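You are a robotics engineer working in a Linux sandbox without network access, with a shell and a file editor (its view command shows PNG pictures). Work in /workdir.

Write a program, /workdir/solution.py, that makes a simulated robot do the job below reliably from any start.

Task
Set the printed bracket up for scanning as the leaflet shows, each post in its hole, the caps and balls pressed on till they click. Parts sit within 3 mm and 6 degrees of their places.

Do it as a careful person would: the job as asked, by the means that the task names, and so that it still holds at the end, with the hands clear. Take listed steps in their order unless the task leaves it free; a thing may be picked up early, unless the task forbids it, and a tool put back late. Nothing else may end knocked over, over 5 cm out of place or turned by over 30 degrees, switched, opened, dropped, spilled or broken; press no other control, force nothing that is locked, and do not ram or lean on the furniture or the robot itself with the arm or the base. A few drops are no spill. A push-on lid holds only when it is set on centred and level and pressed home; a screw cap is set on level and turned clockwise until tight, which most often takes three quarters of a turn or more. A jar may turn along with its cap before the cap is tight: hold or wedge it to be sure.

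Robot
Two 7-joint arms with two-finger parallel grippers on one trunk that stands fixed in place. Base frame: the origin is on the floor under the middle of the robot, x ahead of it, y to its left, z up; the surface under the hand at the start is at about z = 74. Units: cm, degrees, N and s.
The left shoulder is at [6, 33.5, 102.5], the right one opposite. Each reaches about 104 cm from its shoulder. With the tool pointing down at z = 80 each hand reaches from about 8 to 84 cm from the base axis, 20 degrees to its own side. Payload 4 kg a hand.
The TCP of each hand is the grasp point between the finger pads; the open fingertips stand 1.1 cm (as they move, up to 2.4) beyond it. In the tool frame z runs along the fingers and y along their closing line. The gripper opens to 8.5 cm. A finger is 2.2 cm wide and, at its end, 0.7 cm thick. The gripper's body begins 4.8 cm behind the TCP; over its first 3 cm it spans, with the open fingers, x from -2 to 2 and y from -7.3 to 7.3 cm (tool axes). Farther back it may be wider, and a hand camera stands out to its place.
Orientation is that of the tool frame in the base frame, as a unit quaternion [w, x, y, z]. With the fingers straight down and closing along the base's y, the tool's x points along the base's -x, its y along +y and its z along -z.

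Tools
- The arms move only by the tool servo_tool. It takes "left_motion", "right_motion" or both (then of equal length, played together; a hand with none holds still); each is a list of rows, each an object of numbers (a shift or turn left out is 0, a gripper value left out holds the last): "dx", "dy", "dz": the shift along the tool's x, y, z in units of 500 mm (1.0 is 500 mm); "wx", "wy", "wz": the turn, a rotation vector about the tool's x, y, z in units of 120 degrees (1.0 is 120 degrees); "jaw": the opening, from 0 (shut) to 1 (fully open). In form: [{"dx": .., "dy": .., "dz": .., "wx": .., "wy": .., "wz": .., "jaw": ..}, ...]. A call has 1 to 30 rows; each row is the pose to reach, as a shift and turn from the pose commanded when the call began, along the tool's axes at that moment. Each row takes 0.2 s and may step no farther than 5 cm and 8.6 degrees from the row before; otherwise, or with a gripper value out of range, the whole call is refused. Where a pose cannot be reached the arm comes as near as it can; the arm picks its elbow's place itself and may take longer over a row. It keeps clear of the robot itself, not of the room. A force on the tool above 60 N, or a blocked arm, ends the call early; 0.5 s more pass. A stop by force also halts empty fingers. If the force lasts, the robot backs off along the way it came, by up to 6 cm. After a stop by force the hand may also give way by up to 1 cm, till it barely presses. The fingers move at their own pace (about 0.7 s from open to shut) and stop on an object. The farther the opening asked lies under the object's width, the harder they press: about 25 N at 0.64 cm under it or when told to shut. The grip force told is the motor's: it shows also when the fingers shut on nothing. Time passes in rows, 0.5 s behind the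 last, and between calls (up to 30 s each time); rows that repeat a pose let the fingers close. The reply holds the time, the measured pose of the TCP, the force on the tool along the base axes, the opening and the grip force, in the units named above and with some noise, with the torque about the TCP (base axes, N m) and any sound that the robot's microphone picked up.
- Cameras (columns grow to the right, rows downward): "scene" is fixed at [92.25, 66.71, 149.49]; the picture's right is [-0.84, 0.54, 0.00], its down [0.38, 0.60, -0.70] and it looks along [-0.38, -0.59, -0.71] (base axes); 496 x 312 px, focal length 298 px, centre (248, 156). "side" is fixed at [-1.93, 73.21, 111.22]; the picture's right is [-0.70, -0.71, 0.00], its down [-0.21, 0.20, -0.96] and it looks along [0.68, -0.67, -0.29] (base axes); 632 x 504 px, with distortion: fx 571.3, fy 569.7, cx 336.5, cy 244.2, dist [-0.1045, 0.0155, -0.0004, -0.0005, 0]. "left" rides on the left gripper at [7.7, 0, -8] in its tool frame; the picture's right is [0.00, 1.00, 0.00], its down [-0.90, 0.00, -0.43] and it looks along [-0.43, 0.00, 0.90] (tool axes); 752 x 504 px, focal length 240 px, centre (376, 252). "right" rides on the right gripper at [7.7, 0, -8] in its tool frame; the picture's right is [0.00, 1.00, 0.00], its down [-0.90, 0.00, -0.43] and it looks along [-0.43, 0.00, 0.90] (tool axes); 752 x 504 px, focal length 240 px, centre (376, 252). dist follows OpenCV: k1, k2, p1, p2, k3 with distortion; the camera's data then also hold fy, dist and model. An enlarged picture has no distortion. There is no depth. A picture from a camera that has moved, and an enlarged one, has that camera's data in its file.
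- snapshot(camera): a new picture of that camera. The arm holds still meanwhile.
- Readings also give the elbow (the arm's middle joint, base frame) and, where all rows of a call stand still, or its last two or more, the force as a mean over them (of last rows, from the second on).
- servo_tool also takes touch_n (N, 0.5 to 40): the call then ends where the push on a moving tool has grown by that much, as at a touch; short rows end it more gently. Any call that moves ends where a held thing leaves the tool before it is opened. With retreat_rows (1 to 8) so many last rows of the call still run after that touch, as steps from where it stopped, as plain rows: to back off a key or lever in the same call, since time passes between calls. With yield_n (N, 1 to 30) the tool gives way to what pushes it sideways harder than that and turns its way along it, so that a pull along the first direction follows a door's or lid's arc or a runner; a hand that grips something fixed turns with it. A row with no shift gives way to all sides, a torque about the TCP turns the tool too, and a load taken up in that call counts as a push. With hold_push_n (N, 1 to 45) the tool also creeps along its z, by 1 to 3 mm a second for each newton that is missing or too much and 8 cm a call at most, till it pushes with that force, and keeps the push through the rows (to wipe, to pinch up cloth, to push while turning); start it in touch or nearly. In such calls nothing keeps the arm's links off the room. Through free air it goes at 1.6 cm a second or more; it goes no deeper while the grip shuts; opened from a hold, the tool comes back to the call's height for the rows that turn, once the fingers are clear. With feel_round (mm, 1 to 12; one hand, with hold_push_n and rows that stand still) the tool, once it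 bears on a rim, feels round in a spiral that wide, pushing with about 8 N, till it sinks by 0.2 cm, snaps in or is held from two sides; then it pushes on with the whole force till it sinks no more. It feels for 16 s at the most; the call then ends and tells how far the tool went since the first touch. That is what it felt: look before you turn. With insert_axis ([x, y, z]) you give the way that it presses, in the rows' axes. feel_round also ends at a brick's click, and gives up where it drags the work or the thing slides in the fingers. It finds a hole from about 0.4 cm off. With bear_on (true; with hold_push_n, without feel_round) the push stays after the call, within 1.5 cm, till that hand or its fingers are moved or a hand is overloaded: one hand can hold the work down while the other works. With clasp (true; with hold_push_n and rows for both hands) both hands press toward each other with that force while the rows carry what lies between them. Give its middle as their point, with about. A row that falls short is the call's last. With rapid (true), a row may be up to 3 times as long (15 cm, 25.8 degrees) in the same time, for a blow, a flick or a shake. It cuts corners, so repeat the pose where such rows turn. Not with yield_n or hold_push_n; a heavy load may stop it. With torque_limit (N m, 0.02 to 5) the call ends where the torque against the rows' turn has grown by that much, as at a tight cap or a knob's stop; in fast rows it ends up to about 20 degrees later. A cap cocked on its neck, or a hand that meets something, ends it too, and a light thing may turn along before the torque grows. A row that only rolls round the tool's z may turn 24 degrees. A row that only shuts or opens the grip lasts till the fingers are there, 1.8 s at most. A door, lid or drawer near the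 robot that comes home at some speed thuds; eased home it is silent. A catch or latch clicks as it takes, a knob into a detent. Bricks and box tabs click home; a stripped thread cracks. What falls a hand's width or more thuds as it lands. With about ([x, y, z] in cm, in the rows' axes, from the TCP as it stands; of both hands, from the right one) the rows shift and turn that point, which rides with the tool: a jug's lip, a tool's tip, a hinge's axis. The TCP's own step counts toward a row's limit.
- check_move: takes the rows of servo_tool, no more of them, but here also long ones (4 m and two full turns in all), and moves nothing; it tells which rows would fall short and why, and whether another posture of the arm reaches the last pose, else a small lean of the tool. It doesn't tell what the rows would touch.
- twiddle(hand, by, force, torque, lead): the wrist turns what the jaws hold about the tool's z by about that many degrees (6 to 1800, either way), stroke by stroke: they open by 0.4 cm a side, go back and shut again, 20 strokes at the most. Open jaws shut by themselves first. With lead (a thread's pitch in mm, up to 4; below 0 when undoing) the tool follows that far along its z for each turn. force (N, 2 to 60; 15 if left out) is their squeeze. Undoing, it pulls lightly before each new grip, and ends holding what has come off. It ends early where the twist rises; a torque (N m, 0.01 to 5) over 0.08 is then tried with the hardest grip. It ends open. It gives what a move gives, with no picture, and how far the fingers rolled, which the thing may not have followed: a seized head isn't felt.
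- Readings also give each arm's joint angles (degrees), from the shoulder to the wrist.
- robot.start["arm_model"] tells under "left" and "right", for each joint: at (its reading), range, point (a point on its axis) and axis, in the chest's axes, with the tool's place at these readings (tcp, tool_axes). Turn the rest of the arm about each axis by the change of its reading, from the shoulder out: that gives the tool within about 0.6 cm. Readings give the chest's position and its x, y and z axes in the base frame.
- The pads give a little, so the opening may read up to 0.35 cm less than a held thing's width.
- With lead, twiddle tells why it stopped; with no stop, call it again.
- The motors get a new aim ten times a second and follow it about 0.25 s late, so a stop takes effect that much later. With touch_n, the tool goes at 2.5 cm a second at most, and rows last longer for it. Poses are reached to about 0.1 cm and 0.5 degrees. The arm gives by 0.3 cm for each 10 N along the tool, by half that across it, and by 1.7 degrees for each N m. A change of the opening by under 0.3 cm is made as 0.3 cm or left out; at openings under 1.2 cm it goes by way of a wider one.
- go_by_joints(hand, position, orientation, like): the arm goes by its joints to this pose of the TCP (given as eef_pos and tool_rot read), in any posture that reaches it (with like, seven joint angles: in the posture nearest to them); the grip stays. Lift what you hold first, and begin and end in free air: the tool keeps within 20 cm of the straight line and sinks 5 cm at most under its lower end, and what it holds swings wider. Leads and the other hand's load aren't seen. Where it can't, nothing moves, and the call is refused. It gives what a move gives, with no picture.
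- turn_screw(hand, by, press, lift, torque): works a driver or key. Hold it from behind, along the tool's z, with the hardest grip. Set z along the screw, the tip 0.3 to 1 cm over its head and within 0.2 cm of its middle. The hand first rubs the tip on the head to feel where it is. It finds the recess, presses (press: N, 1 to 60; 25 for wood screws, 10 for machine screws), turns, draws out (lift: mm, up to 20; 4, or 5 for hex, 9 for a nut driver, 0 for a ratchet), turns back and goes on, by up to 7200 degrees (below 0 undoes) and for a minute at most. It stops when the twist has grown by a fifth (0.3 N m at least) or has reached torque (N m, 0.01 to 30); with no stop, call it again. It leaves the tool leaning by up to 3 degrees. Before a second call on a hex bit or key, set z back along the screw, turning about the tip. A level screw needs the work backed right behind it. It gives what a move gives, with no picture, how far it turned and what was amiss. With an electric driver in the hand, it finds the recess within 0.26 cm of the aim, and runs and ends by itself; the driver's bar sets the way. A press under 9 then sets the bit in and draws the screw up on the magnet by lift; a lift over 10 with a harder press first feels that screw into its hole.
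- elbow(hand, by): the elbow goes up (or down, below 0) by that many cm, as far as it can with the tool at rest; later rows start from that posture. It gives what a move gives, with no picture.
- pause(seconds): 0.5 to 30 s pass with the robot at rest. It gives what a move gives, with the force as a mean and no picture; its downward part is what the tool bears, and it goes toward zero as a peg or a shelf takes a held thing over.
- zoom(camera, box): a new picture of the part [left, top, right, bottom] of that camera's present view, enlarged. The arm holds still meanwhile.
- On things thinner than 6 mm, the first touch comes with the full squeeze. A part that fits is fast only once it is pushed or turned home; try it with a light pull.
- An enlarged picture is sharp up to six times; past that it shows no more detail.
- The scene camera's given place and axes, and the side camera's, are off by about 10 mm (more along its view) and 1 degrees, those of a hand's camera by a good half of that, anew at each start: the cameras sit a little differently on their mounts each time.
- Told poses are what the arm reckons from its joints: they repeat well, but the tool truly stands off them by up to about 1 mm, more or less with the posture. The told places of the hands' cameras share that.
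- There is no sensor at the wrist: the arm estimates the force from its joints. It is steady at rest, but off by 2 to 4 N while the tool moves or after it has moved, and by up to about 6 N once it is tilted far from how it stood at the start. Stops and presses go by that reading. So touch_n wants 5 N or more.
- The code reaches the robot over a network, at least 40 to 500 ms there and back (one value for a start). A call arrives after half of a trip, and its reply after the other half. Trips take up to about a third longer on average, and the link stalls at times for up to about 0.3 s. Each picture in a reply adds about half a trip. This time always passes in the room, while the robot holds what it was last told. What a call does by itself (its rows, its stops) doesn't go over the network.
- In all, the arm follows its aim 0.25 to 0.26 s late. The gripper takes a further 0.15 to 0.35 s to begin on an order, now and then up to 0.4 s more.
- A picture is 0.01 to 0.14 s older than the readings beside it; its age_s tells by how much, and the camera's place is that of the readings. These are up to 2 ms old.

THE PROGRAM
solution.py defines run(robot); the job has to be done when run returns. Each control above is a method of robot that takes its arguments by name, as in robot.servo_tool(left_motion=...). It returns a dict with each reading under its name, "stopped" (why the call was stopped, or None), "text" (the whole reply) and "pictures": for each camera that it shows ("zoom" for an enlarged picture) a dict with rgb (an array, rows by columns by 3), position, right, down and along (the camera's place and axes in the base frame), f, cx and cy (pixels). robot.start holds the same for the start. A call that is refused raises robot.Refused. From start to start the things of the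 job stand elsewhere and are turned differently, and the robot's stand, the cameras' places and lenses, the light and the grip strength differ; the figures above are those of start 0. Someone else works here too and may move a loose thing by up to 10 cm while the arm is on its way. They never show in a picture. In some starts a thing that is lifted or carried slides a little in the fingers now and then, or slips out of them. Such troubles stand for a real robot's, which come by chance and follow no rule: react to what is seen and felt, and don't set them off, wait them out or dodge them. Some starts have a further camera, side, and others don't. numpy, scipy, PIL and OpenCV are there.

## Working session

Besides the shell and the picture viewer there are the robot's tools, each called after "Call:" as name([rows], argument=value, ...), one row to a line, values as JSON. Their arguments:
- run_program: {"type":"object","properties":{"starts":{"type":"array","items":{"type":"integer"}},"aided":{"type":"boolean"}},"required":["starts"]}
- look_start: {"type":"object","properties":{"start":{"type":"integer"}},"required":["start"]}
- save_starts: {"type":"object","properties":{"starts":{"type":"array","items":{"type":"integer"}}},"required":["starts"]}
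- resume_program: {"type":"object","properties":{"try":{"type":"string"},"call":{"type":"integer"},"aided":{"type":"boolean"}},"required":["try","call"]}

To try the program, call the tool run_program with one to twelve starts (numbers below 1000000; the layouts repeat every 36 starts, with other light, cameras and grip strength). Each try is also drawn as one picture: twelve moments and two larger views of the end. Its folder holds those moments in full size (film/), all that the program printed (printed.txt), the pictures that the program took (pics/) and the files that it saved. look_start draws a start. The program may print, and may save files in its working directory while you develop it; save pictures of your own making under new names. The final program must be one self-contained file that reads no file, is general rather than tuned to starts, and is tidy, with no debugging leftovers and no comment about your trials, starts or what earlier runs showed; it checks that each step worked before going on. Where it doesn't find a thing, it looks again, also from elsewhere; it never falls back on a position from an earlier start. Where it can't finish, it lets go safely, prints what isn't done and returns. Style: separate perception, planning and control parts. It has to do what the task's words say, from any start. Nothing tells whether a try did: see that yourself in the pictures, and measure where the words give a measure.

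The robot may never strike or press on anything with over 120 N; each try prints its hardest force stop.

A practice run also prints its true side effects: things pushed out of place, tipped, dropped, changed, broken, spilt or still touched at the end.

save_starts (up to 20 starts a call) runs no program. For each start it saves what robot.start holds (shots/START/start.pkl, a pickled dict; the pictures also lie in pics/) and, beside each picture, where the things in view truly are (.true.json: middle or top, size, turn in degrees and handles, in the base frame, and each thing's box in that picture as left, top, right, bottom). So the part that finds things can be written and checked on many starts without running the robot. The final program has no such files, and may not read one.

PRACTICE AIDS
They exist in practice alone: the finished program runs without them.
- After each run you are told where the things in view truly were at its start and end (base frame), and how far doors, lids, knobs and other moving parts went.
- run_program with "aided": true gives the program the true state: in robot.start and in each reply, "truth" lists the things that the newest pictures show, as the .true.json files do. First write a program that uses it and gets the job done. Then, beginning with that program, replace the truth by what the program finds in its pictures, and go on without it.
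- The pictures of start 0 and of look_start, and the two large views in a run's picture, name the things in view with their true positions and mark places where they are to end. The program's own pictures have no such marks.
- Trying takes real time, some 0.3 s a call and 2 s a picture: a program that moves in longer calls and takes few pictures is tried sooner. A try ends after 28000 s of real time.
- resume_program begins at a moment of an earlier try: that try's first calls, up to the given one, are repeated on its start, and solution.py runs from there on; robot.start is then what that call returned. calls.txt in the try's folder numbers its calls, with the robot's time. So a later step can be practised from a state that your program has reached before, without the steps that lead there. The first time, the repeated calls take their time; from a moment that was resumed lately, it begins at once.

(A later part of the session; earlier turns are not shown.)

```bash
cd /workdir && cat src/d_search.py
```

```text
def outline_contrast(kind, frame, shifts, views, masks):
    """For each shift of the frame, how much the kind's colours start at its outlines, and how many points tell."""
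    total, count = np.zeros((2, len(shifts)))
    for view, mask in zip(views, masks):
        scale = view.scale(apply(frame, kind.heart))
        edges = visible_edges(Thing(kind, frame), view, spacing=max(3.0, 0.07 * kind.radius * scale), border=-200)
        edges = edges[~np.isin(edges.materials, ('any', 'ring'))]
        if len(edges.points):
            pixels = view.project(apply(frame, edges.points) + shifts[:, None])
            weight = sample(mask, pixels) * np.where(edges.materials == kind.material, 1.0, 0.5)
            offset = max(1.5, scale * np.clip(0.05 * kind.radius, 0.2, 0.45))
            total += np.sum(weight * contrast(view, edges, pixels, offset), axis=1)
            count += weight.sum(1)
    return total, count + 6


def outline_score(thing, views, masks):
    total, count = outline_contrast(thing.kind, thing.frame, np.zeros((1, 3)), views, masks)
    return max(total[0] / count[0], 0.0)


def grid_about(span, step):
    """Level shifts up to a span, which may differ along x and y."""
    ticks = [np.arange(-n, n + 1) * step for n in np.round(np.ones(2) * span / step)]
    return np.stack(np.meshgrid(*ticks, [0.0]), -1).reshape(-1, 3)


def best_nearby(thing, span, yaws, views, masks):
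    """The thing at the level shift and the turn about its heart that the views bear out best."""
    shifts = grid_about(span, np.clip(thing.kind.radius / 16, 0.2, 0.7))
    options = []
    for yaw in yaws:
        turned = pose(thing.centre, turn(Z, yaw)) @ shifted(thing.frame, -thing.centre)
        total, count = outline_contrast(thing.kind, turned, shifts, views, masks)
        evidence = total - 0.15 * count
        options.append((evidence.max(), shifted(turned, shifts[evidence.argmax()])))
    return Thing(thing.kind, max(options, key=lambda option: option[0])[1])


def share_seen(material, points, views, masks):
    """For a grid of points, the summed likeness to the material and the number of views that show each."""
    votes, count = np.zeros((2,) + points.shape[:2], np.float32)
    for view, mask in zip(views, masks):
        pixels = view.project(points)
        shown = sample(mask, pixels)
        votes += shown * sample(view.likeness(material), pixels)
        count += shown
    return votes, count


def table_grid(area, step):
    return np.stack(np.meshgrid(*[np.arange(a, b, step) for a, b in np.transpose(area)], [TABLE_Z]), -1)[:, :, 0]


def find_table(views):
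    """The lowest and the highest corner of the table top, less a narrow border."""
    grid = table_grid([(-10, -110), (140, 110)], 0.5)
    votes, count = share_seen('table', grid, views, [view.open_area([]) for view in views])
    evidence = cv2.boxFilter((votes - 0.5 * count) / (count + 0.1), -1, tuple(int(n) for n in TABLE_SIZE / 0.5))
    middle = grid.reshape(-1, 3)[evidence.argmax(), :2]
    return middle + np.array([[-1], [1]]) * (TABLE_SIZE / 2 - 1.5)


def blur(image, width):
    return cv2.GaussianBlur(image, (0, 0), width)


def yaws_of(kind, tilt):
    if kind is LEAFLET:
        return np.arange(-15, 16, 3)
    period = kind.period if tilt % 180 == 0 else 360
    return np.arange(0, period or 1, 6 if kind.radius > 5 else 20)


def settle(thing, views, blockers):
    """Fit a thing that rests on a level top."""
    may_turn = thing.kind.period > 0 or 20 < thing.tilt < 160
    scale = max(view.scale(thing.centre) for view in views)
    return fit(thing, views, np.eye(3), [0.5, 0.5, 0.03, 0, 0, 6 * may_turn], np.clip(0.45 * scale, 6, 16), blockers)


def face_stripe(plate, views):
    """The plate, turned round if its stripe shows on the other side."""
    def stripe_seen(frame):
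        band = [[(x, y, 0) for x in np.linspace(-9, 9, 19)] for y in np.linspace(-9.7, -7.3, 9)]
        return sum(sample(view.likeness('amber') * view.open_area([]), view.project(apply(frame, band))).max(0).sum()
                   for view in views)
    return Thing(PLATE, max(plate.frame, plate.frame @ pose(rotation=turn(Z, 180)), key=stripe_seen))


class World:
    """What is known of the table: the things that stand loose on it, and the parts already seated."""

    def __init__(self, loose=(), seated=(), table=WITHIN_TABLE):
        self.loose = list(loose)
        self.seated = list(seated)
        self.table = table
        self.carried = None   # the kind of the part that a hand holds

    def without(self, thing):
        """The world less one loose thing; without the plate, what is seated on it stays where it was."""
        loose = [other for other in self.loose if other is not thing]
        if thing.kind is PLATE:
            return World(loose + self.seated_things(), [], self.table)
        return World(loose, self.seated, self.table)

    def all_of(self, kind):
        return [thing for thing in self.loose if thing.kind is kind]

    @property
    def plate(self):
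        return next(iter(self.all_of(PLATE)), None)

    def seated_things(self):
        return [Thing(seat.kind, seat.frame(self.plate)) for seat in self.seated if self.plate]

    def things(self):
        return self.loose + self.seated_things()

    def missing(self, kind):
        due = 1 if kind in SURROUNDINGS else sum(seat.kind is kind and seat not in self.seated for seat in SEATS)
        return due - len(self.all_of(kind)) - (kind is self.carried)

    def floor(self, points):
        """The height of the table, plate or rack under each point."""
        height = np.full(points.shape[:-1], TABLE_Z)
        for block in self.loose:
            if block.kind.holes:
                extent = block.kind.corners.max(0)
                inside = np.all(np.abs(apply(inverse(block.frame), points)[..., :2]) < extent[:2], axis=-1)
                height[inside] = apply(block.frame, extent)[2]
        return height

    def masks(self, kind, views, racks=False):
        """For each view, where no known thing could be taken for this kind; racks count only if asked."""
        alike = [thing for thing in self.things() if thing.kind is LEAFLET or (thing.kind is DRUM and kind is BALL)
                 or (thing.kind.material == kind.material and (racks or kind.holes or not thing.kind.holes))]
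        return [view.open_area(alike) * (kind is LEAFLET or view.over(self.table)) for view in views]

    def seeds(self, kind, tilt, views, masks):
        """Frames at which the views agree on a patch of the kind's material, each with how far it may be off."""
        resting = kind.resting(tilt)
        if kind is LEAFLET:
            return [(shifted(resting, (86, 0, TABLE_Z)), np.array([10, 26]))]
        size = np.linalg.norm(apply(resting, kind.corners)[:, :2], axis=1).max() / 2
        step = np.clip(size / 4, 0.3, 1.0)
        floor = table_grid(self.table, step)
        if kind in PARTS:
            floor[..., 2] = self.floor(floor)
        votes, count = share_seen(kind.material, floor + apply(resting, kind.heart), views, masks)
        share = votes / (count + 0.3)
        patch = blur(share, size / step) - 0.6 * blur(share, 2.5 * size / step)
        peaks = (patch == cv2.dilate(patch, np.ones((7, 7)))) & (patch > 0.03)
        order = np.argsort(-patch[peaks])[:self.missing(kind) + (2 if size > 2 else 5)]
        seeds = [(shifted(resting, point), 0.6 + 0.8 * size) for point in floor[peaks][order]]
        return seeds

    def hole_seeds(self, kind, views, masks):
        """Frames of a pegged part in the holes over which the views show its material."""
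        blocks = [block for block in self.loose if block.kind.holes]
        feet = np.array([apply(block.frame, hole) - PEG_LENGTH * Z for block in blocks for hole in block.kind.holes])
        if not len(feet):
            return []
        votes, count = share_seen(kind.material, feet[None] + kind.heart, views, masks)
        share = votes[0] / (count[0] + 0.3)
        return [(pose(feet[i]), 0.2) for i in np.argsort(-share)[:10] if share[i] > 0.3]

    def candidates(self, kind, tilt, views):
        """Things of this kind that the views may show at this tilt, each with a merit from 0 to 1."""
        masks = self.masks(kind, views)
        found = []
        seeds = self.seeds(kind, tilt, views, self.masks(kind, views, racks=True))
        if kind.has_peg and tilt == 0:
            seeds += self.hole_seeds(kind, views, masks)
        for frame, span in seeds:
            thing = Thing(kind, frame)
            around = thing.centre + grid_about(span, np.min(span) / 2)
            worth = [min(view.scale(thing.centre), 15) * sample(mask, view.project(around)[None]).mean() ** 2
                     for view, mask in zip(views, masks)]
            chosen = [i for i in np.argsort(worth)[::-1][:8 if kind is LEAFLET else 4] if worth[i] > 0.2]
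            some, their_masks = [views[i] for i in chosen], [masks[i] for i in chosen]
            thing = best_nearby(thing, span, yaws_of(kind, tilt), some, their_masks)
            if outline_score(thing, some, their_masks) > 0.1:
                found.append(self.appraise(face_stripe(thing, some) if kind is PLATE else thing, some, their_masks))
        return found

    def appraise(self, thing, views, masks, trust=0.0):
        """Fit a thing to the views; its merit joins how well edges and colours bear it out, or trust for the colours."""
        thing, support = settle(thing, views, self.things())
        return np.sqrt(max(outline_score(thing, views, masks), trust) * support), thing

    def search(self, views, kinds=SURROUNDINGS + PARTS):
        """Look in the views for every thing of these kinds whose place is not known."""
        for kind in kinds:
            found = []
            for tilt in kind.tilts:
                if len(apart([item for item in found if item[0] > SURE])) < self.missing(kind):
                    found += self.candidates(kind, tilt, views)
            self.loose += apart([item for item in found if item[0] > LIKELY + 0.1])[:max(self.missing(kind), 0)]

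    def refind(self, thing, view):
        """Bring a loose thing's pose up to date from a view; forget it and return False if it is gone."""
        others = self.without(thing)
        masks = others.masks(thing.kind, [view])
        yaws = np.arange(0, 360, 15) if thing.kind is BALL and thing.tilt > 20 else [0]
        starts = [thing, best_nearby(thing, 0.8, yaws, [view], masks)]
        merit, seen = max((others.appraise(start, [view], masks, 0.22) for start in starts), key=lambda item: item[0])
        if merit > LIKELY:
            thing.frame = seen.frame
        else:
            self.loose.remove(thing)
        return merit > LIKELY

    def update(self, view, target=None):
        """Check the target and every loose thing that a wide view shows well; search for those that have moved."""
        for thing in list(self.loose):
            others = [other for other in self.things() if not other.kind.holes
                      and np.linalg.norm(other.centre - view.eye) < np.linalg.norm(thing.centre - view.eye)]
            pixels = view.project(0.7 * thing.skin + 0.3 * thing.centre)[None]
            shown, bare = (sample(image, pixels).mean() for image in (view.open_area(others), view.likeness('table')))
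            in_plain_sight = thing.kind is not LEAFLET and shown > 0.85 and view.scale(thing.centre) > 6
            if thing is target or (in_plain_sight and bare > 0.6):
                self.refind(thing, view)
        self.search([view])


SURE, LIKELY = 0.6, 0.35


def apart(found):
    """The things among (merit, thing) pairs that overlap no better one, the best first."""
    kept = []
    for _, thing in sorted(found, key=lambda item: -item[0]):
        if all(np.linalg.norm((thing.centre - other.centre)[:2]) > 0.7 * thing.kind.radius for other in kept):
            kept.append(thing)
    return kept


def sight_holes(view, plate):
    """The plate's holes that a view shows and their places in the picture, found with a rough camera pose."""
    mask = view.open_area([])
    seen = best_nearby(plate, 4.2, (-3, 0, 3), [view], [mask])
    seen, _ = fit(seen, [view], np.eye(3), [1, 1, 1, 0, 0, 2], 10)
    seen, support = fit(seen, [view], np.eye(3), [0.5, 0.5, 0.5, 1, 1, 1], 3)
    pixels = view.project(apply(seen.frame, HOLES))
    shown = (sample(mask, pixels[None])[0] > 0.9) & (support > 0.7)
    return np.array(HOLES)[shown], pixels[shown]


def remount(views, mount):
    for view in views:
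        view.frame = view.tool @ mount


def calibrate(views, told):
    """From one hand's views, two of them over the plate: the camera's true mount and the plate, or None."""
    guesses = []
    for depth in (0, -1.6, 1.6):
        mount = told @ pose(depth * Z)
        remount(views, mount)
        guesses += [(*found, mount) for view in views[:2] for found in World().candidates(PLATE, 0, [view])]
    if not guesses:
        return None
    _, plate, rough = max(guesses, key=lambda guess: guess[0])
    remount(views, rough)
    sightings = [(view, *sight_holes(view, plate)) for view in views]
    sightings = [sighting for sighting in sightings if len(sighting[1]) >= 10]
    spread = np.array([1.0] * 3 + [0.8] * 3 + [2, 2, 0.03, 0.05, 0.05, 3])

    def unpack(values):
        return rough @ nudge(values[:6] * spread[:6]), plate.frame @ nudge(values[6:] * spread[6:])

    def misses(values):
        mount, frame = unpack(values)
        rows = [values]
        for view, holes, pixels in sightings:
            as_seen = apply(view.frame @ inverse(view.tool @ mount) @ frame, holes)
            rows.append((view.project(as_seen) - pixels).ravel() / (0.1 * view.scale(plate.centre)))
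        return np.concatenate(rows)

    solution = least_squares(misses, np.zeros(12), loss='soft_l1')
    if len(sightings) < 3 or np.std(solution.fun[12:]) > 1:
        return None
    mount, frame = unpack(solution.x)
    remount(views, mount)
    return mount, Thing(PLATE, frame)


def first_unless_bettered(fits, least):
    """The thing of the first fit, or of another that is clearly better borne out; None below the least support."""
    thing, support = max(fits, key=lambda item: item[1] + 0.1 * (item is fits[0]))
    return thing if support > least else None


def find_in_hand(held, view):
    """Fit a held part, which may have slid, mostly down, or turned in the plane of the pads; None if it doesn't show."""
    kind, closing = held.kind, view.tool[:3, 1]
    level = unit(np.cross(closing, Z))
    axes = np.stack([level, closing, np.cross(level, closing)], 1)
    pivot = apply(view.tool, (0, 0, fingertip(kind.width) - 1.1))
    slides = grid_about((0.6, 1.5), 0.15)[:, [0, 2, 1]]
    mask = view.open_area([])
    starts = []
    for angle in range(-24, 25, 6):
        turned = pose(pivot, turn(closing, angle)) @ shifted(held.frame, -pivot)
        scores = np.divide(*outline_contrast(kind, turned, slides @ axes.T, [view], [mask]))
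        scores -= np.linalg.norm(slides * [0.2, 0, 0.04], axis=1) + 0.003 * abs(angle)
        starts.append((scores.max(), shifted(turned, axes @ slides[scores.argmax()])))
    slid = max(starts, key=lambda item: item[0])[1]
    fits = [fit(held, [view], axes, [0.06, 0.1, 0.1, 1, 2, 2], 20)]
    fits += [fit(Thing(kind, frame), [view], axes, [0.1, 0.1, 0.3, 1, 5, 3], 20)
             for frame in (slid, shifted(held.frame, -0.4 * Z), shifted(held.frame, -0.8 * Z))]
    return first_unless_bettered(fits, 0.35)


def find_plate_nearby(world, view, held=()):
    """Fit the plate in a close view; None if it is not about where it was."""
    seen, support = fit(world.plate, [view], np.eye(3), [0.3, 0.3, 0.1, 0.1, 0.1, 0.5], 20,
                        [*held, *world.seated_things()])
    return seen if support > 0.45 else None


def find_on_seat(world, seat, view):
    """Fit a part that should stand on its seat, or nearly; None if it doesn't show there."""
    plate = find_plate_nearby(world, view) or world.plate
    others = [Thing(other.kind, other.frame(plate)) for other in world.seated if other is not seat]
    starts = [(0, [0.1, 0.1, 0.1, 1, 1, 1], max(0.2 * view.scale(plate.centre), 4)),
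              (seat.kind.entry, [0.4, 0.4, 0.4, 8, 8, 3], 20)]
    fits = [fit(Thing(seat.kind, shifted(seat.frame(plate), height * Z)), [view], np.eye(3), spread, reach, others)
            for height, spread, reach in starts]
    thing = first_unless_bettered(fits, 0.45)
    return thing and Thing(seat.kind, world.plate.frame @ inverse(plate.frame) @ thing.frame)
```

```bash
cd /workdir && cat src/e_plan.py; cat dev/log.py
```

```text
# =============================================================================
# Planning
# =============================================================================

class Kinematics:
    """One arm's joints, solved with the third joint (the elbow's swing) held still."""

    def __init__(self, model, chest):
        self.at = np.array(model['at'], float)
        self.limits = np.array(model['range'], float)
        self.points = apply(chest, model['point'])
        self.axes = unit(np.array(model['axis']) @ chest[:3, :3].T)
        self.tool = chest @ pose(model['tcp'], Rotation.from_matrix(np.array(model['tool_axes']).T).as_matrix())
        self.shoulder = self.points[1]
        self.wrist_in_tool = apply(inverse(self.tool), self.points[5])
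        roll, bend = turn(self.axes[4], -self.at[4]), turn(self.axes[5], -self.at[5])
        self.straight_wrist = roll @ bend @ turn(self.axes[6], -self.at[6]) @ self.tool[:3, :3]
        hinge = roll @ self.axes[5]
        self.wrist_basis = np.stack([np.cross(hinge, self.axes[4]), hinge, self.axes[4]], 1)
        self.last_sign = np.sign(roll @ bend @ self.axes[6] @ self.axes[4])

    def _upper_arm(self, q):
        """The forearm's turn, the wrist's place, and how that place moves with the joints 1, 2 and 4."""
        rotation, point = np.tile(np.eye(3), (len(q), 1, 1)), np.tile(self.points[0], (len(q), 1))
        points, axes = [], []
        for j, following in enumerate((1, 2, 3, 5)):
            points.append(point)
            axes.append(rotation @ self.axes[j])
            rotation = rotation @ turn(self.axes[j], q[:, j] - self.at[j])
            point = point + rotation @ (self.points[following] - self.points[j])
        return rotation, point, np.cross(axes, point - np.array(points))[[0, 1, 3]].transpose(1, 0, 2)

    def solve(self, tools, swing_angle):
        """Joint angles for an array of tool poses, and each one's margin to the limits in degrees."""
        tools = np.reshape(tools, (-1, 4, 4))
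        goal = tools[:, :3, :3] @ self.wrist_in_tool + tools[:, :3, 3]
        q = np.tile([0.0, 45.0, swing_angle, 60.0, 0, 0, 0], (len(goal), 1))
        for _ in range(10):
            _, wrist, slopes = self._upper_arm(q)
            step = np.linalg.solve(slopes @ np.swapaxes(slopes, 1, 2) + np.eye(3), slopes @ (goal - wrist)[..., None])[..., 0]
            q[:, [0, 1, 3]] += np.clip(np.degrees(step), -25, 25)
            q[:, 3] = np.maximum(q[:, 3], self.limits[3, 0])
        rotation, wrist, _ = self._upper_arm(q)
        m = np.swapaxes(rotation, 1, 2) @ tools[:, :3, :3] @ self.straight_wrist.T
        m = self.wrist_basis.T @ m @ self.wrist_basis
        q[:, 4] = np.degrees(np.arctan2(m[:, 1, 2], m[:, 0, 2]))
        q[:, 5] = np.degrees(np.arccos(np.clip(m[:, 2, 2], -1, 1)))
        q[:, 6] = self.last_sign * np.degrees(np.arctan2(m[:, 2, 1], -m[:, 2, 0]))
        margin = np.minimum(q - self.limits[:, 0], self.limits[:, 1] - q).min(1)
        margin = np.minimum(margin, q[:, 5] - 10)
        return q, np.where(np.linalg.norm(goal - wrist, axis=1) < 0.2, margin, -99.0)

    def drawn_in(self, tool, reach=67.0):
        """The pose, moved level toward the shoulder until the wrist is within easy reach."""
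        wrist = apply(tool, self.wrist_in_tool) - self.shoulder
        excess = np.linalg.norm(wrist[:2]) - np.sqrt(reach ** 2 - wrist[2] ** 2)
        return shifted(tool, -unit(wrist * [1, 1, 0]) * max(excess, 0))


PITCHES = (0, 10, -10, 20, -20, 30, -30, 38, -38, 45, -45, 52, -52)
CAMERA = (7.7, 0, -8)
HAND_BOUNDS = np.array([(15.0, -72.0, TABLE_Z + 0.1), (100.0, 74.0, 200.0)])
RELEASE_SPARE = 0.9
AWKWARD = 6.0   # the cost of a transfer above which a stopover is tried
HIGH = 102.0
SWEEP = np.array([0, 1.5, 3, 5.5, 9])[:, None] * Z


def hand_boxes(opening):
    """The hand as boxes; its body is given more room than the fingers."""
    return np.concatenate([finger_boxes(opening), BODY_BOXES + np.array([-0.5, 0.5])[:, None]])


def box_corners(boxes):
    return np.where(np.indices((2, 2, 2)).reshape(3, -1).T, boxes[:, None, 1], boxes[:, None, 0]).reshape(-1, 3)


def clearance(tools, boxes, points, enough=2.0):
    """How near the boxes come to the points at any of these poses; 0 if they leave the room over the table."""
    corners, least = box_corners(boxes), enough
    low, high = corners.min(0) - enough, corners.max(0) + enough
    for tool in tools:
        placed = apply(tool, corners)
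        if np.any(placed < HAND_BOUNDS[0]) or np.any(placed > HAND_BOUNDS[1]):
            return 0.0
        local = apply(inverse(tool), points)
        local = local[np.all((local > low) & (local < high), axis=1), None]
        gaps = np.maximum(np.maximum(boxes[:, 0] - local, local - boxes[:, 1]), 0)
        least = np.linalg.norm(gaps, axis=2).min(initial=least)
    return least


def obstacle_points(things):
    return np.concatenate([thing.skin for thing in things])


def grasps(thing, floor):
    """Tool poses from which the fingers can close on the thing; a long thing may be taken with a lean about its length."""
    kind = thing.kind
    standing = abs(thing.frame[2, 2]) > 0.9
    length = thing.frame[:3, 0 if standing else 2]
    if standing and kind is not STRAP:
        yaws, leans = np.arange(0, 360, 15), [0]
    else:
        yaws, leans = heading(length) + np.array([0, 180]), [0, 11, -11] + [22, -22] * (not standing)
    tip, back = fingertip(kind.width), kind.width / 2 + 0.7
    tips = np.array([(x, y, tip) for x in (-1.1, 1.1) for y in (-back, back)])
    tools = []
    for axes in tool_axes(*np.meshgrid(yaws, PITCHES)).reshape(-1, 3, 3):
        for grip in apply(thing.frame, kind.grips):
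            tool = pose(grip - (tip - 1.1) * axes[:, 2], axes)
            lowest = apply(inverse(thing.frame) @ tool, tips * [1, 0, 1])[:, 2].min()
            tool = shifted(tool, max(kind.finger_floor - lowest, 0) * thing.frame[:3, 2])
            for lean in leans:
                leaning = pose(grip, turn(length, lean)) @ shifted(tool, -grip)
                away = Z if standing else turn(length, lean) @ Z
                tools.append(shifted(leaning, max(floor + 0.28 - apply(leaning, tips)[:, 2].min(), 0) * away / away[2]))
    return np.array([tool for tool in tools if kind is not BALL or shows_collar(tool, thing)])


def shows_collar(tool, ball):
    """Whether the hand's camera sees past the ball to its collar."""
    return angle_between(apply(tool, CAMERA) - ball.centre, ball.frame[:3, 2]) > 40


def alike_frames(kind, frame):
    """The frames in which a part stands just as it does in this one."""
    return frame @ pose(rotation=turn(Z, np.arange(0, 360, kind.period or 15)))


def resting_frames(kind, tilt, spot):
    """Frames of a part that rests at that tilt on a spot, turned every way."""
    return pose(spot, turn(Z, np.arange(0, 360, 30 if tilt or kind.period else 360))) @ kind.resting(tilt)


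def nearest_alike(kind, goal, frame):
    """The frame that is alike to the goal and turned least from the given one."""
    spin = heading((goal[:3, :3].T @ swing(frame[:3, 2], goal[:3, 2]) @ frame[:3, 0]))
    return goal @ pose(rotation=turn(Z, kind.period * np.round(spin / kind.period) if kind.period else spin))


def difference(kind, a, b):
    """The distance and the angle between two frames of a part, leaving out turns that do not show."""
    b = nearest_alike(kind, b, a)
    return np.linalg.norm(apply(a, kind.heart) - apply(b, kind.heart)), np.linalg.norm(to_rotvec(a[:3, :3].T @ b[:3, :3]))


def sits_on(seat, thing, plate):
    shift, angle = difference(seat.kind, thing.frame, seat.frame(plate))
    return shift < 0.45 and angle < 7


def follow_thing(tool, thing, before):
    """The tool pose that stands to the thing as this one stood to its earlier frame."""
    return nearest_alike(thing.kind, thing.frame, before) @ inverse(before) @ tool


def centred(kind, in_hand):
    """A part's frame in the tool's once the pads have pushed it to the middle and squared it."""
    grip = min(apply(in_hand, kind.grips), key=np.linalg.norm)
    if kind is STRAP:
        in_hand = pose(grip, swing(in_hand[:3, 1], np.sign(in_hand[1, 1]) * Y)) @ shifted(in_hand, -grip)
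    elif kind is not BALL:
        in_hand = pose(grip, swing(in_hand[:3, 2], in_hand[:3, 2] * [1, 0, 1])) @ shifted(in_hand, -grip)
    return shifted(in_hand, -grip[1] * Y)


@dataclass
class Transfer:
    """How one hand takes a thing to a goal, or to a stopover on the table."""
    thing: Thing
    side: str
    grasp: np.ndarray
    opening: float
    cost: float
    stopover: np.ndarray = None


class Planner:
    """Chooses hands, grasps and paths that the arms can reach without touching anything."""

    def __init__(self, readings):
        chest = pose(readings['chest position'], np.array(readings['chest axes']).T)
        self.arms = {side: Kinematics(readings['arm_model'][side], chest) for side in SIDES}
        self.readings = readings

    def pose_costs(self, side, tools):
        """Lower for poses that are upright and well within the joints' ranges; infinite out of reach."""
        joints, margin = self.arms[side].solve([tools, shifted(tools, 8 * Z)], 0)
        joints, margin = joints[:len(tools)], margin.reshape(2, -1).min(0)
        across = np.maximum(-SIDES[side] * tools[:, 1, 3] - 15, 0)
        roll = np.abs(joints[:, 6] - self.readings[f'{side}_joint angles'][6])
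        cost = ((angle_between(tools[:, :3, 2], -Z) / 30) ** 2 + (np.maximum(35 - margin, 0) / 20) ** 2
                + across / 8 + roll / 500)
        return np.where((margin > 8) & (across < 18), cost, np.inf)

    @staticmethod
    def crowding(tool, opening, points):
        """Lower where the hand has more room on its way straight down to the pose; infinite if it has none."""
        boxes = hand_boxes(opening)
        in_reach = points[points[:, 2] > apply(tool, box_corners(boxes))[:, 2].min() - 0.22]
        room = clearance(shifted(np.tile(tool, (len(SWEEP), 1, 1)), SWEEP), boxes, in_reach, 1.2)
        return 3 * (1.2 - room) ** 2 if room > 0.2 else np.inf

    def placing(self, side, kind, in_hand, goals, points):
        """The cost and the index of the best among the goal frames for a part held like this."""
        tools = goals @ inverse(in_hand)
        costs, best = self.pose_costs(side, tools), (np.inf, None)
        for i in np.argsort(costs):
            if costs[i] >= best[0] - 0.1:
                break
            cost = costs[i] + self.crowding(tools[i], kind.width + RELEASE_SPARE, points)
            if cost < best[0]:
                best = (cost, i)
        return best

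    def ways_to_grip(self, thing, world):
        """The (cost, side, tool pose) of every grasp of a thing that an arm reaches, the best first."""
        tools = grasps(thing, world.floor(thing.centre[None])[0])
        ways = [(cost + 7 * abs(tool[2, 1]), side, tool)
                for side in SIDES for tool, cost in zip(tools, self.pose_costs(side, tools)) if cost < np.inf]
        return sorted(ways, key=lambda way: way[0])

    def transfer(self, thing, goals, world):
        """The best way to take a thing to one of the goal frames in one go, or None."""
        kind = thing.kind
        points = obstacle_points(world.without(thing).things())
        best, bound, placings = None, np.inf, {}
        for cost, side, tool in self.ways_to_grip(thing, world):
            if cost >= bound - 0.1:
                break
            in_hand = centred(kind, inverse(tool) @ thing.frame)
            hold = (side, *in_hand[:3, 0 if kind.period else 2:].round(1).ravel())
            if hold not in placings:
                placings[hold] = self.placing(side, kind, in_hand, goals, points)[0]
            for spare, penalty in ((1.8, 0.0), (0.9, 1.0)):
                total = cost + placings[hold] + penalty
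                if total < bound:
                    total += self.crowding(tool, kind.width + spare, points)
                if total < bound:
                    best, bound = Transfer(thing, side, tool, kind.width + spare, total), total
        return best

    @staticmethod
    def free_spots(kind, world, count):
        """So many places on the table in front of the robot with room round them, the best first."""
        spots = table_grid([(38, -42), (67, 43)], 3).reshape(-1, 3)
        room = KDTree(obstacle_points(world.things())[:, :2]).query(spots[:, :2])[0] - kind.radius
        cost = np.maximum(9 - room, 0) ** 2 + np.abs(spots[:, 1]) + 0.5 * np.abs(spots[:, 0] - 50)
        chosen = []
        for i in np.argsort(cost):
            if room[i] > 1.5 and all(np.linalg.norm(spots[i] - spot) > 12 for spot in chosen):
                chosen.append(spots[i])
        return chosen[:count]

    def staging(self, thing, goals, world, onward_limit):
        """A transfer to a stopover on the table from which the thing can go on at less than that cost, or None."""
        kind, others = thing.kind, world.without(thing)
        points = obstacle_points(others.things())
        if all(self.crowding(tool, kind.width + 0.9, points) == np.inf for *_, tool in self.ways_to_grip(thing, world)):
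            return None
        for spot in self.free_spots(kind, others, 4):
            for tilt in sorted(kind.tilts[:2], key=lambda tilt: abs(tilt - thing.tilt)):
                frames = resting_frames(kind, tilt, spot)
                onward = np.array([way.cost if (way := self.transfer(Thing(kind, frame), goals, others)) else np.inf
                                   for frame in frames])
                good = [alike_frames(kind, frame) for frame in frames[onward < min(onward.min() + 0.8, onward_limit)]]
                way = self.transfer(thing, np.concatenate(good), world) if good else None
                if way:
                    way.stopover = np.concatenate(good)
                    return way
        return None

    def way_to_seat(self, seat, world):
        """The best transfer that brings a part to the seat, or to a stopover if that is much easier; else None."""
        goals = alike_frames(seat.kind, seat.frame(world.plate))
        things = world.all_of(seat.kind)
        direct = min(filter(None, (self.transfer(thing, goals, world) for thing in things)),
                     key=lambda way: way.cost, default=None)
        if direct and direct.cost < AWKWARD:
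            return direct
        limit = direct.cost - 1.5 if direct else np.inf
        return next(filter(None, (self.staging(thing, goals, world, limit) for thing in things)), direct)

    def route(self, side, start, goal, swing_angle, boxes, points):
        """Poses up, across and down from start to goal that the arm can follow, or None."""
        arm = self.arms[side]
        depth = max(-(box_corners(boxes) @ end[2, :3]).min() for end in (start, goal))
        lowest = TABLE_Z + 7 + depth if np.linalg.norm((start - goal)[:2, 3]) > 5 else 0
        for lift in (0, 2.5, 5, 8, 12, 16, 21):
            height = max(min(start[2, 3], goal[2, 3]), lowest) + lift
            first, last = (at_height(end, max(end[2, 3], height)) for end in (start, goal))
            middle = (first[:3, 3] + last[:3, 3]) / 2
            outward = (middle - arm.shoulder) * [1, 1, 0]
            inner = middle - unit(outward) * max(np.linalg.norm(outward) - 48, 0)
            for stops in ([], [pose(inner, first[:3, :3]), pose(inner, last[:3, :3])]):
                for winding in (0, -360, 360):
                    corners = [first, *stops, last]
                    across = np.concatenate([blend(a, b, winding * (i == len(stops) // 2))
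                                             for i, (a, b) in enumerate(zip(corners, corners[1:]))])
                    joints, margin = arm.solve(np.concatenate([[first], across]), swing_angle)
                    if margin[1:].min() > min(3, margin[0]) - 0.1 > -50 and np.abs(np.diff(joints, axis=0)).max() < 45:
                        if clearance(across, boxes, points) > 1.3:
                            return np.concatenate([blend(start, first), across, blend(last, goal)])
                        break
        return None


def at_height(frame, height):
    return shifted(frame, (height - frame[2, 3]) * Z)


def blend(start, goal, winding=0, step=3.0):
    """Poses from start to goal that ease in and out; the turn about the vertical is made by itself."""
    yaw, last_yaw = heading(start[:3, 1]), heading(goal[:3, 1])
    spin = wrap(last_yaw - yaw) + winding
    lean = turn(Z, -yaw) @ start[:3, :3]
    tip = to_rotvec(lean.T @ turn(Z, -last_yaw) @ goal[:3, :3])
    shift = goal[:3, 3] - start[:3, 3]
    count = int(max(np.linalg.norm(shift) / step, np.hypot(spin, np.linalg.norm(tip)) / 5.2)) + 1
    share = np.arange(1, count + 1) / count
    share = (share ** 2 * (3 - 2 * share))[:, None]
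    return pose(start[:3, 3] + share * shift, turn(Z, yaw + spin * share[:, 0]) @ lean @ from_rotvec(share * tip))


# ---- development only
import pickle, time, traceback, sys
np.set_printoptions(precision=2, suppress=True, linewidth=200)
VIEWS, EVENTS = [], []
T0 = time.time()
LOG = open('log.txt', 'w')
def log(*a):
    print(*a, file=LOG, flush=True)
def wrap_method(cls, name, after):
    old = getattr(cls, name)
    def new(*a, **k):
        r = old(*a, **k); after(r, *a, **k); return r
    setattr(cls, name, new)
def wrap_function(name, after):
    old = globals()[name]
    def new(*a, **k):
        r = old(*a, **k); after(r, *a, **k); return r
    globals()[name] = new
def _v(r, hand, picture):
    r.index = len(VIEWS)
    VIEWS.append(dict(side=hand.side, jpg=cv2.imencode('.jpg', np.asarray(picture['rgb'], 'u1'), [cv2.IMWRITE_JPEG_QUALITY, 99, cv2.IMWRITE_JPEG_SAMPLING_FACTOR, cv2.IMWRITE_JPEG_SAMPLING_FACTOR_444])[1], f=picture['f'], cx=picture['cx'], cy=picture['cy'], tool=r.tool, opening=hand.opening, mount=hand.mount, table=hand.table_colour, t=hand.readings['t'],
                      world=_w(JOB[0].world) if JOB else None, load=_t(getattr(hand, 'load', None))))
    log(f"  view {r.index} {hand.side[0]} f{picture['f']:.0f}")
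JOB = []
def _t(t): return t and (t.kind.name, t.frame.copy())
def _w(w): return [_t(t) for t in w.loose], [SEATS.index(s) for s in w.seated], w.table
wrap_method(Hand, '_view', _v)
REPLY = [None]
_note = Hand._note
def note(self, reply):
    REPLY[0] = reply
    if self.load and abs(reply[self.side + '_width'] - self.load.kind.width) > .5: log('    LOST', reply[self.side + '_eef_pos'], reply[self.side + '_width'], reply['stopped'], reply['text'].partition('heard:')[2][:40])
    return _note(self, reply)
Hand._note = note
def _f(r, hand, poses, opening=None, aim=None, **o):
    r = REPLY[0]
    g = np.asarray(poses[-1]); e = hand.tool[:3, 3] - g[:3, 3]
    sound = [l for l in r['text'].split('\n') if not any(l.startswith(p) for p in ('t:', 'left', 'right', 'chest'))]
    sound = [l.split(';')[0].replace('the force on the tool changed by as much as was asked', 'TOUCH').replace('(left hand)', '').replace('(right hand)', '') for l in sound]
    o = {k: v for k, v in o.items() if k != 'insert_axis'}
    log(f"    t{r['t']:.0f} {hand.side[0]} n{len(poses)} {o or ''} at{hand.tool[:3, 3]} e{e} r{np.linalg.norm(to_rotvec(g[:3, :3].T @ hand.tool[:3, :3])):.1f} w{hand.opening} g{r[hand.side + '_grip_force']} F{r[hand.side + '_ft_force']}", *sound)
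wrap_method(Hand, 'follow', _f)
wrap_method(Hand, '_travel_by_joints', lambda r, hand, goal, opening: log('    BY JOINTS', hand.side, goal[:3, 3], hand.joints))
def _d(a, b, axes=np.eye(3)):
    return f"{axes.T @ (b.centre - a.centre)} rot{axes.T @ to_rotvec(b.frame[:3, :3] @ a.frame[:3, :3].T)}"
LAST = []
wrap_function('fit', lambda r, *a, **k: LAST.append(r[1]))
def _h(r, held, view):
    EVENTS.append(('hand', view.index, _t(held), _t(r)))
    log('  in hand', held.kind.name, r and _d(held, r, view.tool[:3, :3]), 'sup' + '/'.join(f'{x:.2f}' for x in LAST[-4:]))
wrap_function('find_in_hand', _h)
def _p(r, world, view, held=()):
    plate = world.plate
    EVENTS.append(('plate', view.index, _t(plate), _t(r)))
    log('  plate', r and _d(plate, r), f'sup{LAST[-1]:.2f}')
wrap_function('find_plate_nearby', _p)
def _s(r, world, seat, view):
    t = Thing(seat.kind, seat.frame(world.plate))
    EVENTS.append(('seat', view.index, _t(t), _t(r)))
    log('  on seat', seat.kind.name, r and _d(t, r), f'sup{LAST[-2]:.2f}/{LAST[-1]:.2f}')
wrap_function('find_on_seat', _s)
_refind = World.refind
def refind(self, thing, view):
    old = Thing(thing.kind, thing.frame); r = _refind(self, thing, view)
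    EVENTS.append(('refind', view.index, _t(old), _t(thing) if r else None))
    log('  refind', thing.kind.name, old.centre, _d(old, thing) if r else 'GONE', f'merit{MERIT[-2]:.2f}/{MERIT[-1]:.2f}')
    return r
World.refind = refind
MERIT = []
wrap_method(World, 'appraise', lambda r, *a: MERIT.append(r[0]))
wrap_method(Job, '__init__', lambda r, job, robot: JOB.append(job))
_search = World.search
def search(self, views, *a, **k):
    old = list(self.loose); _search(self, views, *a, **k)
    new = [f'{t.kind.name}{t.centre.round(1)}/{t.tilt:.0f}' for t in self.loose if t not in old]
    if new: log('  found', *new, 'missing', [k.name for k in SURROUNDINGS + PARTS if self.missing(k)])
World.search = search
_place = Job.place
def place(self, seat, attempt):
    log(f'SEAT {SEATS.index(seat)} {seat.kind.name} #{attempt} real {time.time() - T0:.0f}'); _place(self, seat, attempt)
Job.place = place
def dump(job):
    pickle.dump(dict(views=VIEWS, events=EVENTS, mounts={s: h.mount for s, h in job.hands.items()}, world=_w(job.world)), open('log.pkl', 'wb'))
wrap_method(Planner, 'way_to_seat', lambda r, *a: log('  way', r and f"{r.side} cost{r.cost:.1f} tilt{angle_between(r.grasp[:3, 2], -Z):.0f} at{r.grasp[:3, 3]} open{r.opening:.1f} {'' if r.stopover is None else 'STOPOVER'}"))
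_print = print
def print(*a, **k):
    _print(*a, **k)
    if 'file' not in k: _print('PRINT', *a, file=LOG, flush=True)
```

Call:
run_program(starts=[0,3,4,6])

```text
start 0: the program ran to its end; ended at 397 s after 188 calls; force stops 0; side effects: none; picture: runs/012_start0/film.png
truly, at the start (base frame, cm): hole plate middle [62.9, -1.2, 75.0], turned -94.0 degrees; rest post middle [68.7, 47.0, 76.1], turned -120.0 degrees; rest post middle [87.3, 21.6, 76.1], turned -54.0 degrees; rest post middle [43.1, 19.5, 76.1], turned 137.0 degrees; clamp post middle [39.9, 6.3, 76.9], turned 137.0 degrees; clamp post middle [69.2, 32.3, 76.9], turned 14.0 degrees; printed bracket middle [86.6, 34.3, 75.7], turned -109.0 degrees; clamp strap middle [69.8, -22.2, 74.5], turned 125.0 degrees; long stem middle [56.3, -24.4, 79.2], turned -84.0 degrees; long stem middle [57.2, -33.5, 79.2], turned -84.0 degrees; short stem middle [65.9, -31.2, 76.5], turned -167.0 degrees; target drum middle [47.4, -45.3, 75.9], turned -125.0 degrees; clamp cap middle [64.8, 17.3, 74.8], turned -154.0 degrees; clamp cap middle [59.1, 45.1, 74.8], turned -146.0 degrees; reference ball middle [48.2, -26.0, 75.3], turned -151.0 degrees; reference ball middle [52.5, -18.4, 75.3], turned -79.0 degrees
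truly, at the end (base frame, cm): hole plate middle [62.9, -1.2, 75.0], turned -94.0 degrees; rest post middle [68.7, 47.0, 76.1], turned -120.0 degrees; rest post middle [87.3, 21.6, 76.1], turned -54.0 degrees; rest post middle [43.1, 19.5, 76.1], turned 137.0 degrees; clamp post middle [39.9, 6.3, 76.9], turned 137.0 degrees; clamp post middle [65.3, 2.9, 77.7], turned -5.0 degrees; printed bracket middle [86.6, 34.3, 75.7], turned -109.0 degrees; clamp strap middle [69.8, -22.2, 74.5], turned 125.0 degrees; long stem middle [60.3, -9.5, 79.4], turned -88.0 degrees; long stem middle [69.7, 6.8, 79.4], turned -118.0 degrees; short stem middle [56.9, 3.4, 77.3], turned -125.0 degrees; target drum middle [47.4, -45.3, 75.9], turned -125.0 degrees; clamp cap middle [65.3, 2.9, 80.4], turned -159.0 degrees; clamp cap middle [59.1, 45.1, 74.8], turned -146.0 degrees; reference ball middle [69.7, 6.8, 85.1], turned -158.0 degrees; reference ball middle [56.9, 3.4, 80.8], turned -94.0 degrees
Setback: the ball cannot be put in place as it is held.
Setback: the ball cannot be put in place as it is held.
Setback: the ball cannot be put in place as it is held.
Setback: the ball cannot be put in place as it is held.
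Setback: the ball cannot be put in place as it is held.
Setback: the ball cannot be put in place as it is held.
Setback: the ball cannot be put in place as it is held.
Not done: step 1, a rest post is not on its seat.
Not done: step 1, a rest post is not on its seat.
Not done: step 1, a rest post is not on its seat.
Not done: step 2, a clamp post is not on its seat.
Not done: step 3, a bracket is not on its seat.
Not done: step 4, a strap is not on its seat.
Not done: step 5, a cap is not on its seat.
Not done: step 6, a target drum is not on its seat.
Not sure: step 8, a ball was pressed on, but no click was heard.
8 of 16 parts are on their seats.
real 573

start 3: the program ran to its end; ended at 405 s after 189 calls; force stops 0; side effects: none; picture: runs/012_start3/film.png
truly, at the start (base frame, cm): hole plate middle [53.3, -9.0, 75.0], turned 70.0 degrees; rest post middle [65.2, 16.4, 76.1], turned -105.0 degrees; rest post middle [73.4, 11.2, 76.1], turned -104.0 degrees; rest post middle [60.7, 25.9, 76.1], turned -167.0 degrees; clamp post middle [81.1, 9.4, 76.9], turned -160.0 degrees; clamp post middle [41.6, 8.6, 76.9], turned -172.0 degrees; printed bracket middle [65.9, 40.2, 75.7], turned 65.0 degrees; clamp strap middle [69.3, -35.9, 74.5], turned -25.0 degrees; long stem middle [56.4, -34.5, 79.2], turned -83.0 degrees; long stem middle [57.5, -43.6, 79.2], turned -83.0 degrees; short stem middle [67.2, -45.3, 76.5], turned 110.0 degrees; target drum middle [66.4, -27.1, 75.9], turned -100.0 degrees; clamp cap middle [52.1, 26.2, 74.8], turned -85.0 degrees; clamp cap middle [75.1, 0.4, 74.8], turned -102.0 degrees; reference ball middle [79.3, -4.9, 75.3], turned 170.0 degrees; reference ball middle [42.7, -46.3, 75.3], turned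 69.0 degrees
truly, at the end (base frame, cm): hole plate middle [53.3, -9.0, 75.0], turned 70.0 degrees; rest post middle [65.2, 16.4, 76.1], turned -105.0 degrees; rest post middle [73.4, 11.2, 76.1], turned -104.0 degrees; rest post middle [60.7, 25.9, 76.1], turned -167.0 degrees; clamp post middle [81.1, 9.4, 76.9], turned -160.0 degrees; clamp post middle [49.9, -12.2, 77.7], turned 139.0 degrees; printed bracket middle [65.9, 40.2, 75.7], turned 65.0 degrees; clamp strap middle [69.3, -35.9, 74.5], turned -25.0 degrees; long stem middle [58.1, -1.7, 79.4], turned -43.0 degrees; long stem middle [44.5, -14.7, 79.4], turned -42.0 degrees; short stem middle [57.8, -15.0, 77.3], turned 107.0 degrees; target drum middle [66.4, -27.1, 75.9], turned -100.0 degrees; clamp cap middle [49.9, -12.2, 80.4], turned -149.0 degrees; clamp cap middle [75.1, 0.4, 74.8], turned -102.0 degrees; reference ball middle [44.5, -14.7, 85.0], turned 144.0 degrees; reference ball middle [57.8, -15.0, 80.8], turned 132.0 degrees
Not done: step 1, a rest post is not on its seat.
Not done: step 1, a rest post is not on its seat.
Not done: step 1, a rest post is not on its seat.
Not done: step 2, a clamp post is not on its seat.
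Not done: step 3, a bracket is not on its seat.
Not done: step 4, a strap is not on its seat.
Not done: step 5, a cap is not on its seat.
Not done: step 6, a target drum is not on its seat.
8 of 16 parts are on their seats.
real 596

start 4: the program ran to its end; ended at 162 s after 64 calls; force stops 0; side effects: none; picture: runs/012_start4/film.png
truly, at the start (base frame, cm): hole plate middle [72.9, 3.2, 75.0], turned 89.0 degrees; rest post middle [47.5, 40.0, 76.1], turned -2.0 degrees; rest post middle [52.8, 3.8, 76.1], turned 101.0 degrees; rest post middle [65.9, 38.6, 76.1], turned 74.0 degrees; clamp post middle [74.6, 44.2, 76.9], turned -3.0 degrees; clamp post middle [56.5, 10.3, 76.9], turned 4.0 degrees; printed bracket middle [76.4, 30.8, 75.7], turned -124.0 degrees; clamp strap middle [74.3, -25.6, 74.5], turned -71.0 degrees; long stem middle [57.5, -15.1, 79.2], turned -90.0 degrees; long stem middle [57.5, -24.3, 79.2], turned -90.0 degrees; short stem middle [51.0, -17.4, 76.5], turned -165.0 degrees; target drum middle [72.0, -15.3, 75.9], turned -177.0 degrees; clamp cap middle [51.8, 12.6, 74.8], turned 36.0 degrees; clamp cap middle [49.4, 30.2, 74.8], turned -155.0 degrees; reference ball middle [44.1, -23.4, 75.3], turned -9.0 degrees; reference ball middle [56.8, -38.7, 75.3], turned 10.0 degrees
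truly, at the end (base frame, cm): hole plate middle [72.9, 3.2, 75.0], turned 89.0 degrees; rest post middle [47.5, 40.0, 76.1], turned -2.0 degrees; rest post middle [52.8, 3.8, 76.1], turned 101.0 degrees; rest post middle [65.9, 38.6, 76.1], turned 74.0 degrees; clamp post middle [74.6, 44.2, 76.9], turned -3.0 degrees; clamp post middle [70.7, -0.9, 77.7], turned -28.0 degrees; printed bracket middle [76.4, 30.8, 75.7], turned -124.0 degrees; clamp strap middle [74.3, -25.6, 74.5], turned -71.0 degrees; long stem middle [57.5, -15.1, 79.2], turned -90.0 degrees; long stem middle [57.5, -24.3, 79.2], turned -90.0 degrees; short stem middle [51.0, -17.4, 76.5], turned -165.0 degrees; target drum middle [72.0, -15.3, 75.9], turned -177.0 degrees; clamp cap middle [70.7, -0.9, 80.6], turned 4.0 degrees; clamp cap middle [49.4, 30.2, 74.8], turned -155.0 degrees; reference ball middle [44.1, -23.4, 75.3], turned -9.0 degrees; reference ball middle [56.8, -38.7, 75.3], turned 10.0 degrees
Setback: the cap cannot be put in place as it is held.
Setback: the cap cannot be put in place as it is held.
Setback: the cap cannot be put in place as it is held.
Setback: the cap cannot be put in place as it is held.
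Setback: the cap cannot be put in place as it is held.
Setback: the cap cannot be put in place as it is held.
Setback: the cap cannot be put in place as it is held.
Not done: step 1, a rest post is not on its seat.
Not done: step 1, a rest post is not on its seat.
Not done: step 1, a rest post is not on its seat.
Not done: step 2, a clamp post is not on its seat.
Not done: step 3, a bracket is not on its seat.
Not done: step 4, a strap is not on its seat.
Not sure: step 5, a cap was pressed on, but no click was heard.
Not done: step 5, a cap is not on its seat.
Not done: step 6, a target drum is not on its seat.
Not done: step 7, a short stem is not on its seat.
Not done: step 7, a long stem is not on its seat.
Not done: step 7, a long stem is not on its seat.
Not done: step 8, a ball is not on its seat.
Not done: step 8, a ball is not on its seat.
Not done: step 8, a ball is not on its seat.
2 of 16 parts are on their seats.
real 269

start 6: the program ran to its end; ended at 430 s after 190 calls; force stops 0; side effects: none; picture: runs/012_start6/film.png
truly, at the start (base frame, cm): hole plate middle [62.3, 2.4, 75.0], turned -98.0 degrees; rest post middle [67.1, 24.6, 76.1], turned 22.0 degrees; rest post middle [39.4, 24.0, 76.1], turned 155.0 degrees; rest post middle [41.8, 29.0, 76.1], turned 119.0 degrees; clamp post middle [76.9, 8.3, 76.9], turned -38.0 degrees; clamp post middle [48.3, 8.3, 76.9], turned -156.0 degrees; printed bracket middle [82.5, 32.6, 75.7], turned -75.0 degrees; clamp strap middle [52.2, -15.1, 74.5], turned 172.0 degrees; long stem middle [51.1, -24.4, 79.2], turned -85.0 degrees; long stem middle [51.9, -33.6, 79.2], turned -85.0 degrees; short stem middle [61.4, -24.2, 76.5], turned 45.0 degrees; target drum middle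 [38.3, 1.7, 75.9], turned -121.0 degrees; clamp cap middle [66.1, 35.2, 74.8], turned -61.0 degrees; clamp cap middle [44.5, 12.6, 74.8], turned 98.0 degrees; reference ball middle [74.3, -20.4, 75.3], turned -141.0 degrees; reference ball middle [70.1, -14.0, 75.3], turned -85.0 degrees
truly, at the end (base frame, cm): hole plate middle [62.3, 2.4, 75.0], turned -98.0 degrees; rest post middle [67.1, 24.6, 76.1], turned 22.0 degrees; rest post middle [39.4, 24.0, 76.1], turned 155.0 degrees; rest post middle [41.8, 29.0, 76.1], turned 119.0 degrees; clamp post middle [76.9, 8.3, 76.9], turned -38.0 degrees; clamp post middle [65.0, 6.2, 77.7], turned -148.0 degrees; printed bracket middle [82.5, 32.6, 75.7], turned -75.0 degrees; clamp strap middle [52.2, -15.1, 74.5], turned 172.0 degrees; long stem middle [59.1, -5.7, 79.4], turned -77.0 degrees; long stem middle [69.6, 9.9, 79.4], turned -107.0 degrees; short stem middle [56.6, 7.4, 77.3], turned 69.0 degrees; target drum middle [38.3, 1.7, 75.9], turned -121.0 degrees; clamp cap middle [65.0, 6.2, 80.4], turned -84.0 degrees; clamp cap middle [44.5, 12.6, 74.8], turned 98.0 degrees; reference ball middle [69.6, 9.9, 85.0], turned 92.0 degrees; reference ball middle [56.6, 7.4, 80.8], turned -141.0 degrees
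Not done: step 1, a rest post is not on its seat.
Not done: step 1, a rest post is not on its seat.
Not done: step 1, a rest post is not on its seat.
Not done: step 2, a clamp post is not on its seat.
Not done: step 3, a bracket is not on its seat.
Not done: step 4, a strap is not on its seat.
Not done: step 5, a cap is not on its seat.
Not done: step 6, a target drum is not on its seat.
8 of 16 parts are on their seats.
real 601
```

```bash
cd /workdir && cat lg.sh; grep -n "SEAT\|PRINT" runs/012_start4/log.txt | head; sed -n '/SEAT 7 cap #0/,/SEAT 7 cap #2/p' runs/012_start4/log.txt
```

```text
#!/bin/bash
# lg.sh run pattern before after
cut -c1-${W:-185} runs/$1/log.txt | tr '\n' '|' | sed 's/\(view [0-9]* [lr] f[0-9]*\)|/\1/g' | tr '|' '\n' | sed 's/  */ /g; s/\[ /[/g' | grep -m${M:-1} -B$3 -A$4 -E "$2"
26:SEAT 3 clamp post #0 real 128
55:SEAT 7 cap #0 real 205
84:PRINT Setback: the cap cannot be put in place as it is held.
85:SEAT 7 cap #1 real 254
88:PRINT Setback: the cap cannot be put in place as it is held.
89:SEAT 7 cap #2 real 257
91:PRINT Setback: the cap cannot be put in place as it is held.
92:SEAT 7 cap #3 real 258
94:PRINT Setback: the cap cannot be put in place as it is held.
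95:SEAT 7 cap #4 real 260
SEAT 7 cap #0 real 205
  way right cost0.3 tilt10 at[51.79 12.5  76.85] open4.0 
    t129 r n11  at[51.84 12.51 83.81] e[ 0.05  0.01 -0.04] r0.4 w3.96 g0.0 F[2.1, -0.6, -0.7]
  view 19 r f240
  refind cap [51.85 12.72 74.8 ] [-0.1  -0.16 -0.  ] rot[0. 0. 0.] merit0.81/0.81
  view 20 r f1442
  refind cap [51.75 12.56 74.8 ] [-0.   -0.01 -0.  ] rot[0. 0. 0.] merit0.82/0.82
    t131 r n2  at[51.69 12.34 82.29] e[-0.    0.   -0.05] r0.5 w3.96 g0.0 F[1.1, -0.7, -0.4]
    t134 r n4 {'touch_n': 8.0} at[51.66 12.3  76.87] e[-0.03 -0.04  0.03] r0.5 w3.96 g0.1 F[1.2, -1.2, -1.1]
  view 21 r f1110
  refind cap [51.75 12.56 74.8 ] [ 0.   -0.04  0.  ] rot[0. 0. 0.] merit0.76/0.76
    t137 r n4  at[51.67 12.31 76.91] e[0.01 0.01 0.04] r0.2 w2.2 g31.8 F[1.1, -1.2, -1.1]
    t138 r n4  at[51.71 12.35 79.91] e[0.04 0.04 0.  ] r0.0 w2.2 g31.7 F[2.3, -1.9, -2.8]
    t141 r n12  at[70.48 -1.16 85.62] e[-0.03 -0.12 -0.07] r0.3 w2.2 g31.6 F[2.4, -1.0, -0.1]
  view 22 r f240
  refind hole plate [72.89  3.25 76.07] [ 0.   -0.03 -0.02] rot[ 0.    0.   -0.04] merit0.83/0.83
  view 23 r f762
  in hand cap [-0.    0.02 -0.01] rot[ 0.16 -0.25  0.01] sup0.89/0.91/0.89/0.90
  plate [ 0.   -0.01 -0.  ] rot[0.05 0.02 0.03] sup0.96
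    t144 r n3  at[70.45 -1.04 83.99] e[-0.04  0.03  0.03] r0.1 w2.2 g32.1 F[0.5, 0.4, 0.0]
    t148 r n15 {'touch_n': 14.0} at[70.57 -1.03 82.67] e[0.08 0.04 1.68] r0.4 w2.2 g31.7 F[1.8, -2.6, 1.3] stopped in row 14 : TOUCH
  view 24 r f818
  in hand cap [-0.01 -0.   -0.01] rot[ 0.06 -0.71 -0.07] sup0.91/0.91/0.91/0.88
  plate [-0.   -0.02  0.03] rot[0.01 0.04 0.02] sup0.93
    t150 r n4  at[70.51 -1.08 82.58] e[-0.06 -0.05 -0.09] r0.7 w3.08 g0.1 F[1.3, -1.7, -0.3]
    t152 r n6  at[70.5  -1.15 89.65] e[-0.01 -0.07  0.07] r0.2 w3.08 g0.0 F[0.7, -1.5, 0.0]
  view 25 r f1280
  plate [0.   0.01 0.01] rot[ 0.02  0.03 -0.01] sup0.95
  on seat cap [-0.02 -0.01 -0.  ] rot[ 0.    0.11 -0.01] sup0.82/0.86
PRINT Setback: the cap cannot be put in place as it is held.
SEAT 7 cap #1 real 254
    t154 r n4  at[70.49 -1.13 93.97] e[-0.01  0.02 -0.03] r0.2 w3.08 g0.1 F[0.6, -0.5, -1.1]
  view 26 r f240
PRINT Setback: the cap cannot be put in place as it is held.
SEAT 7 cap #2 real 257
```

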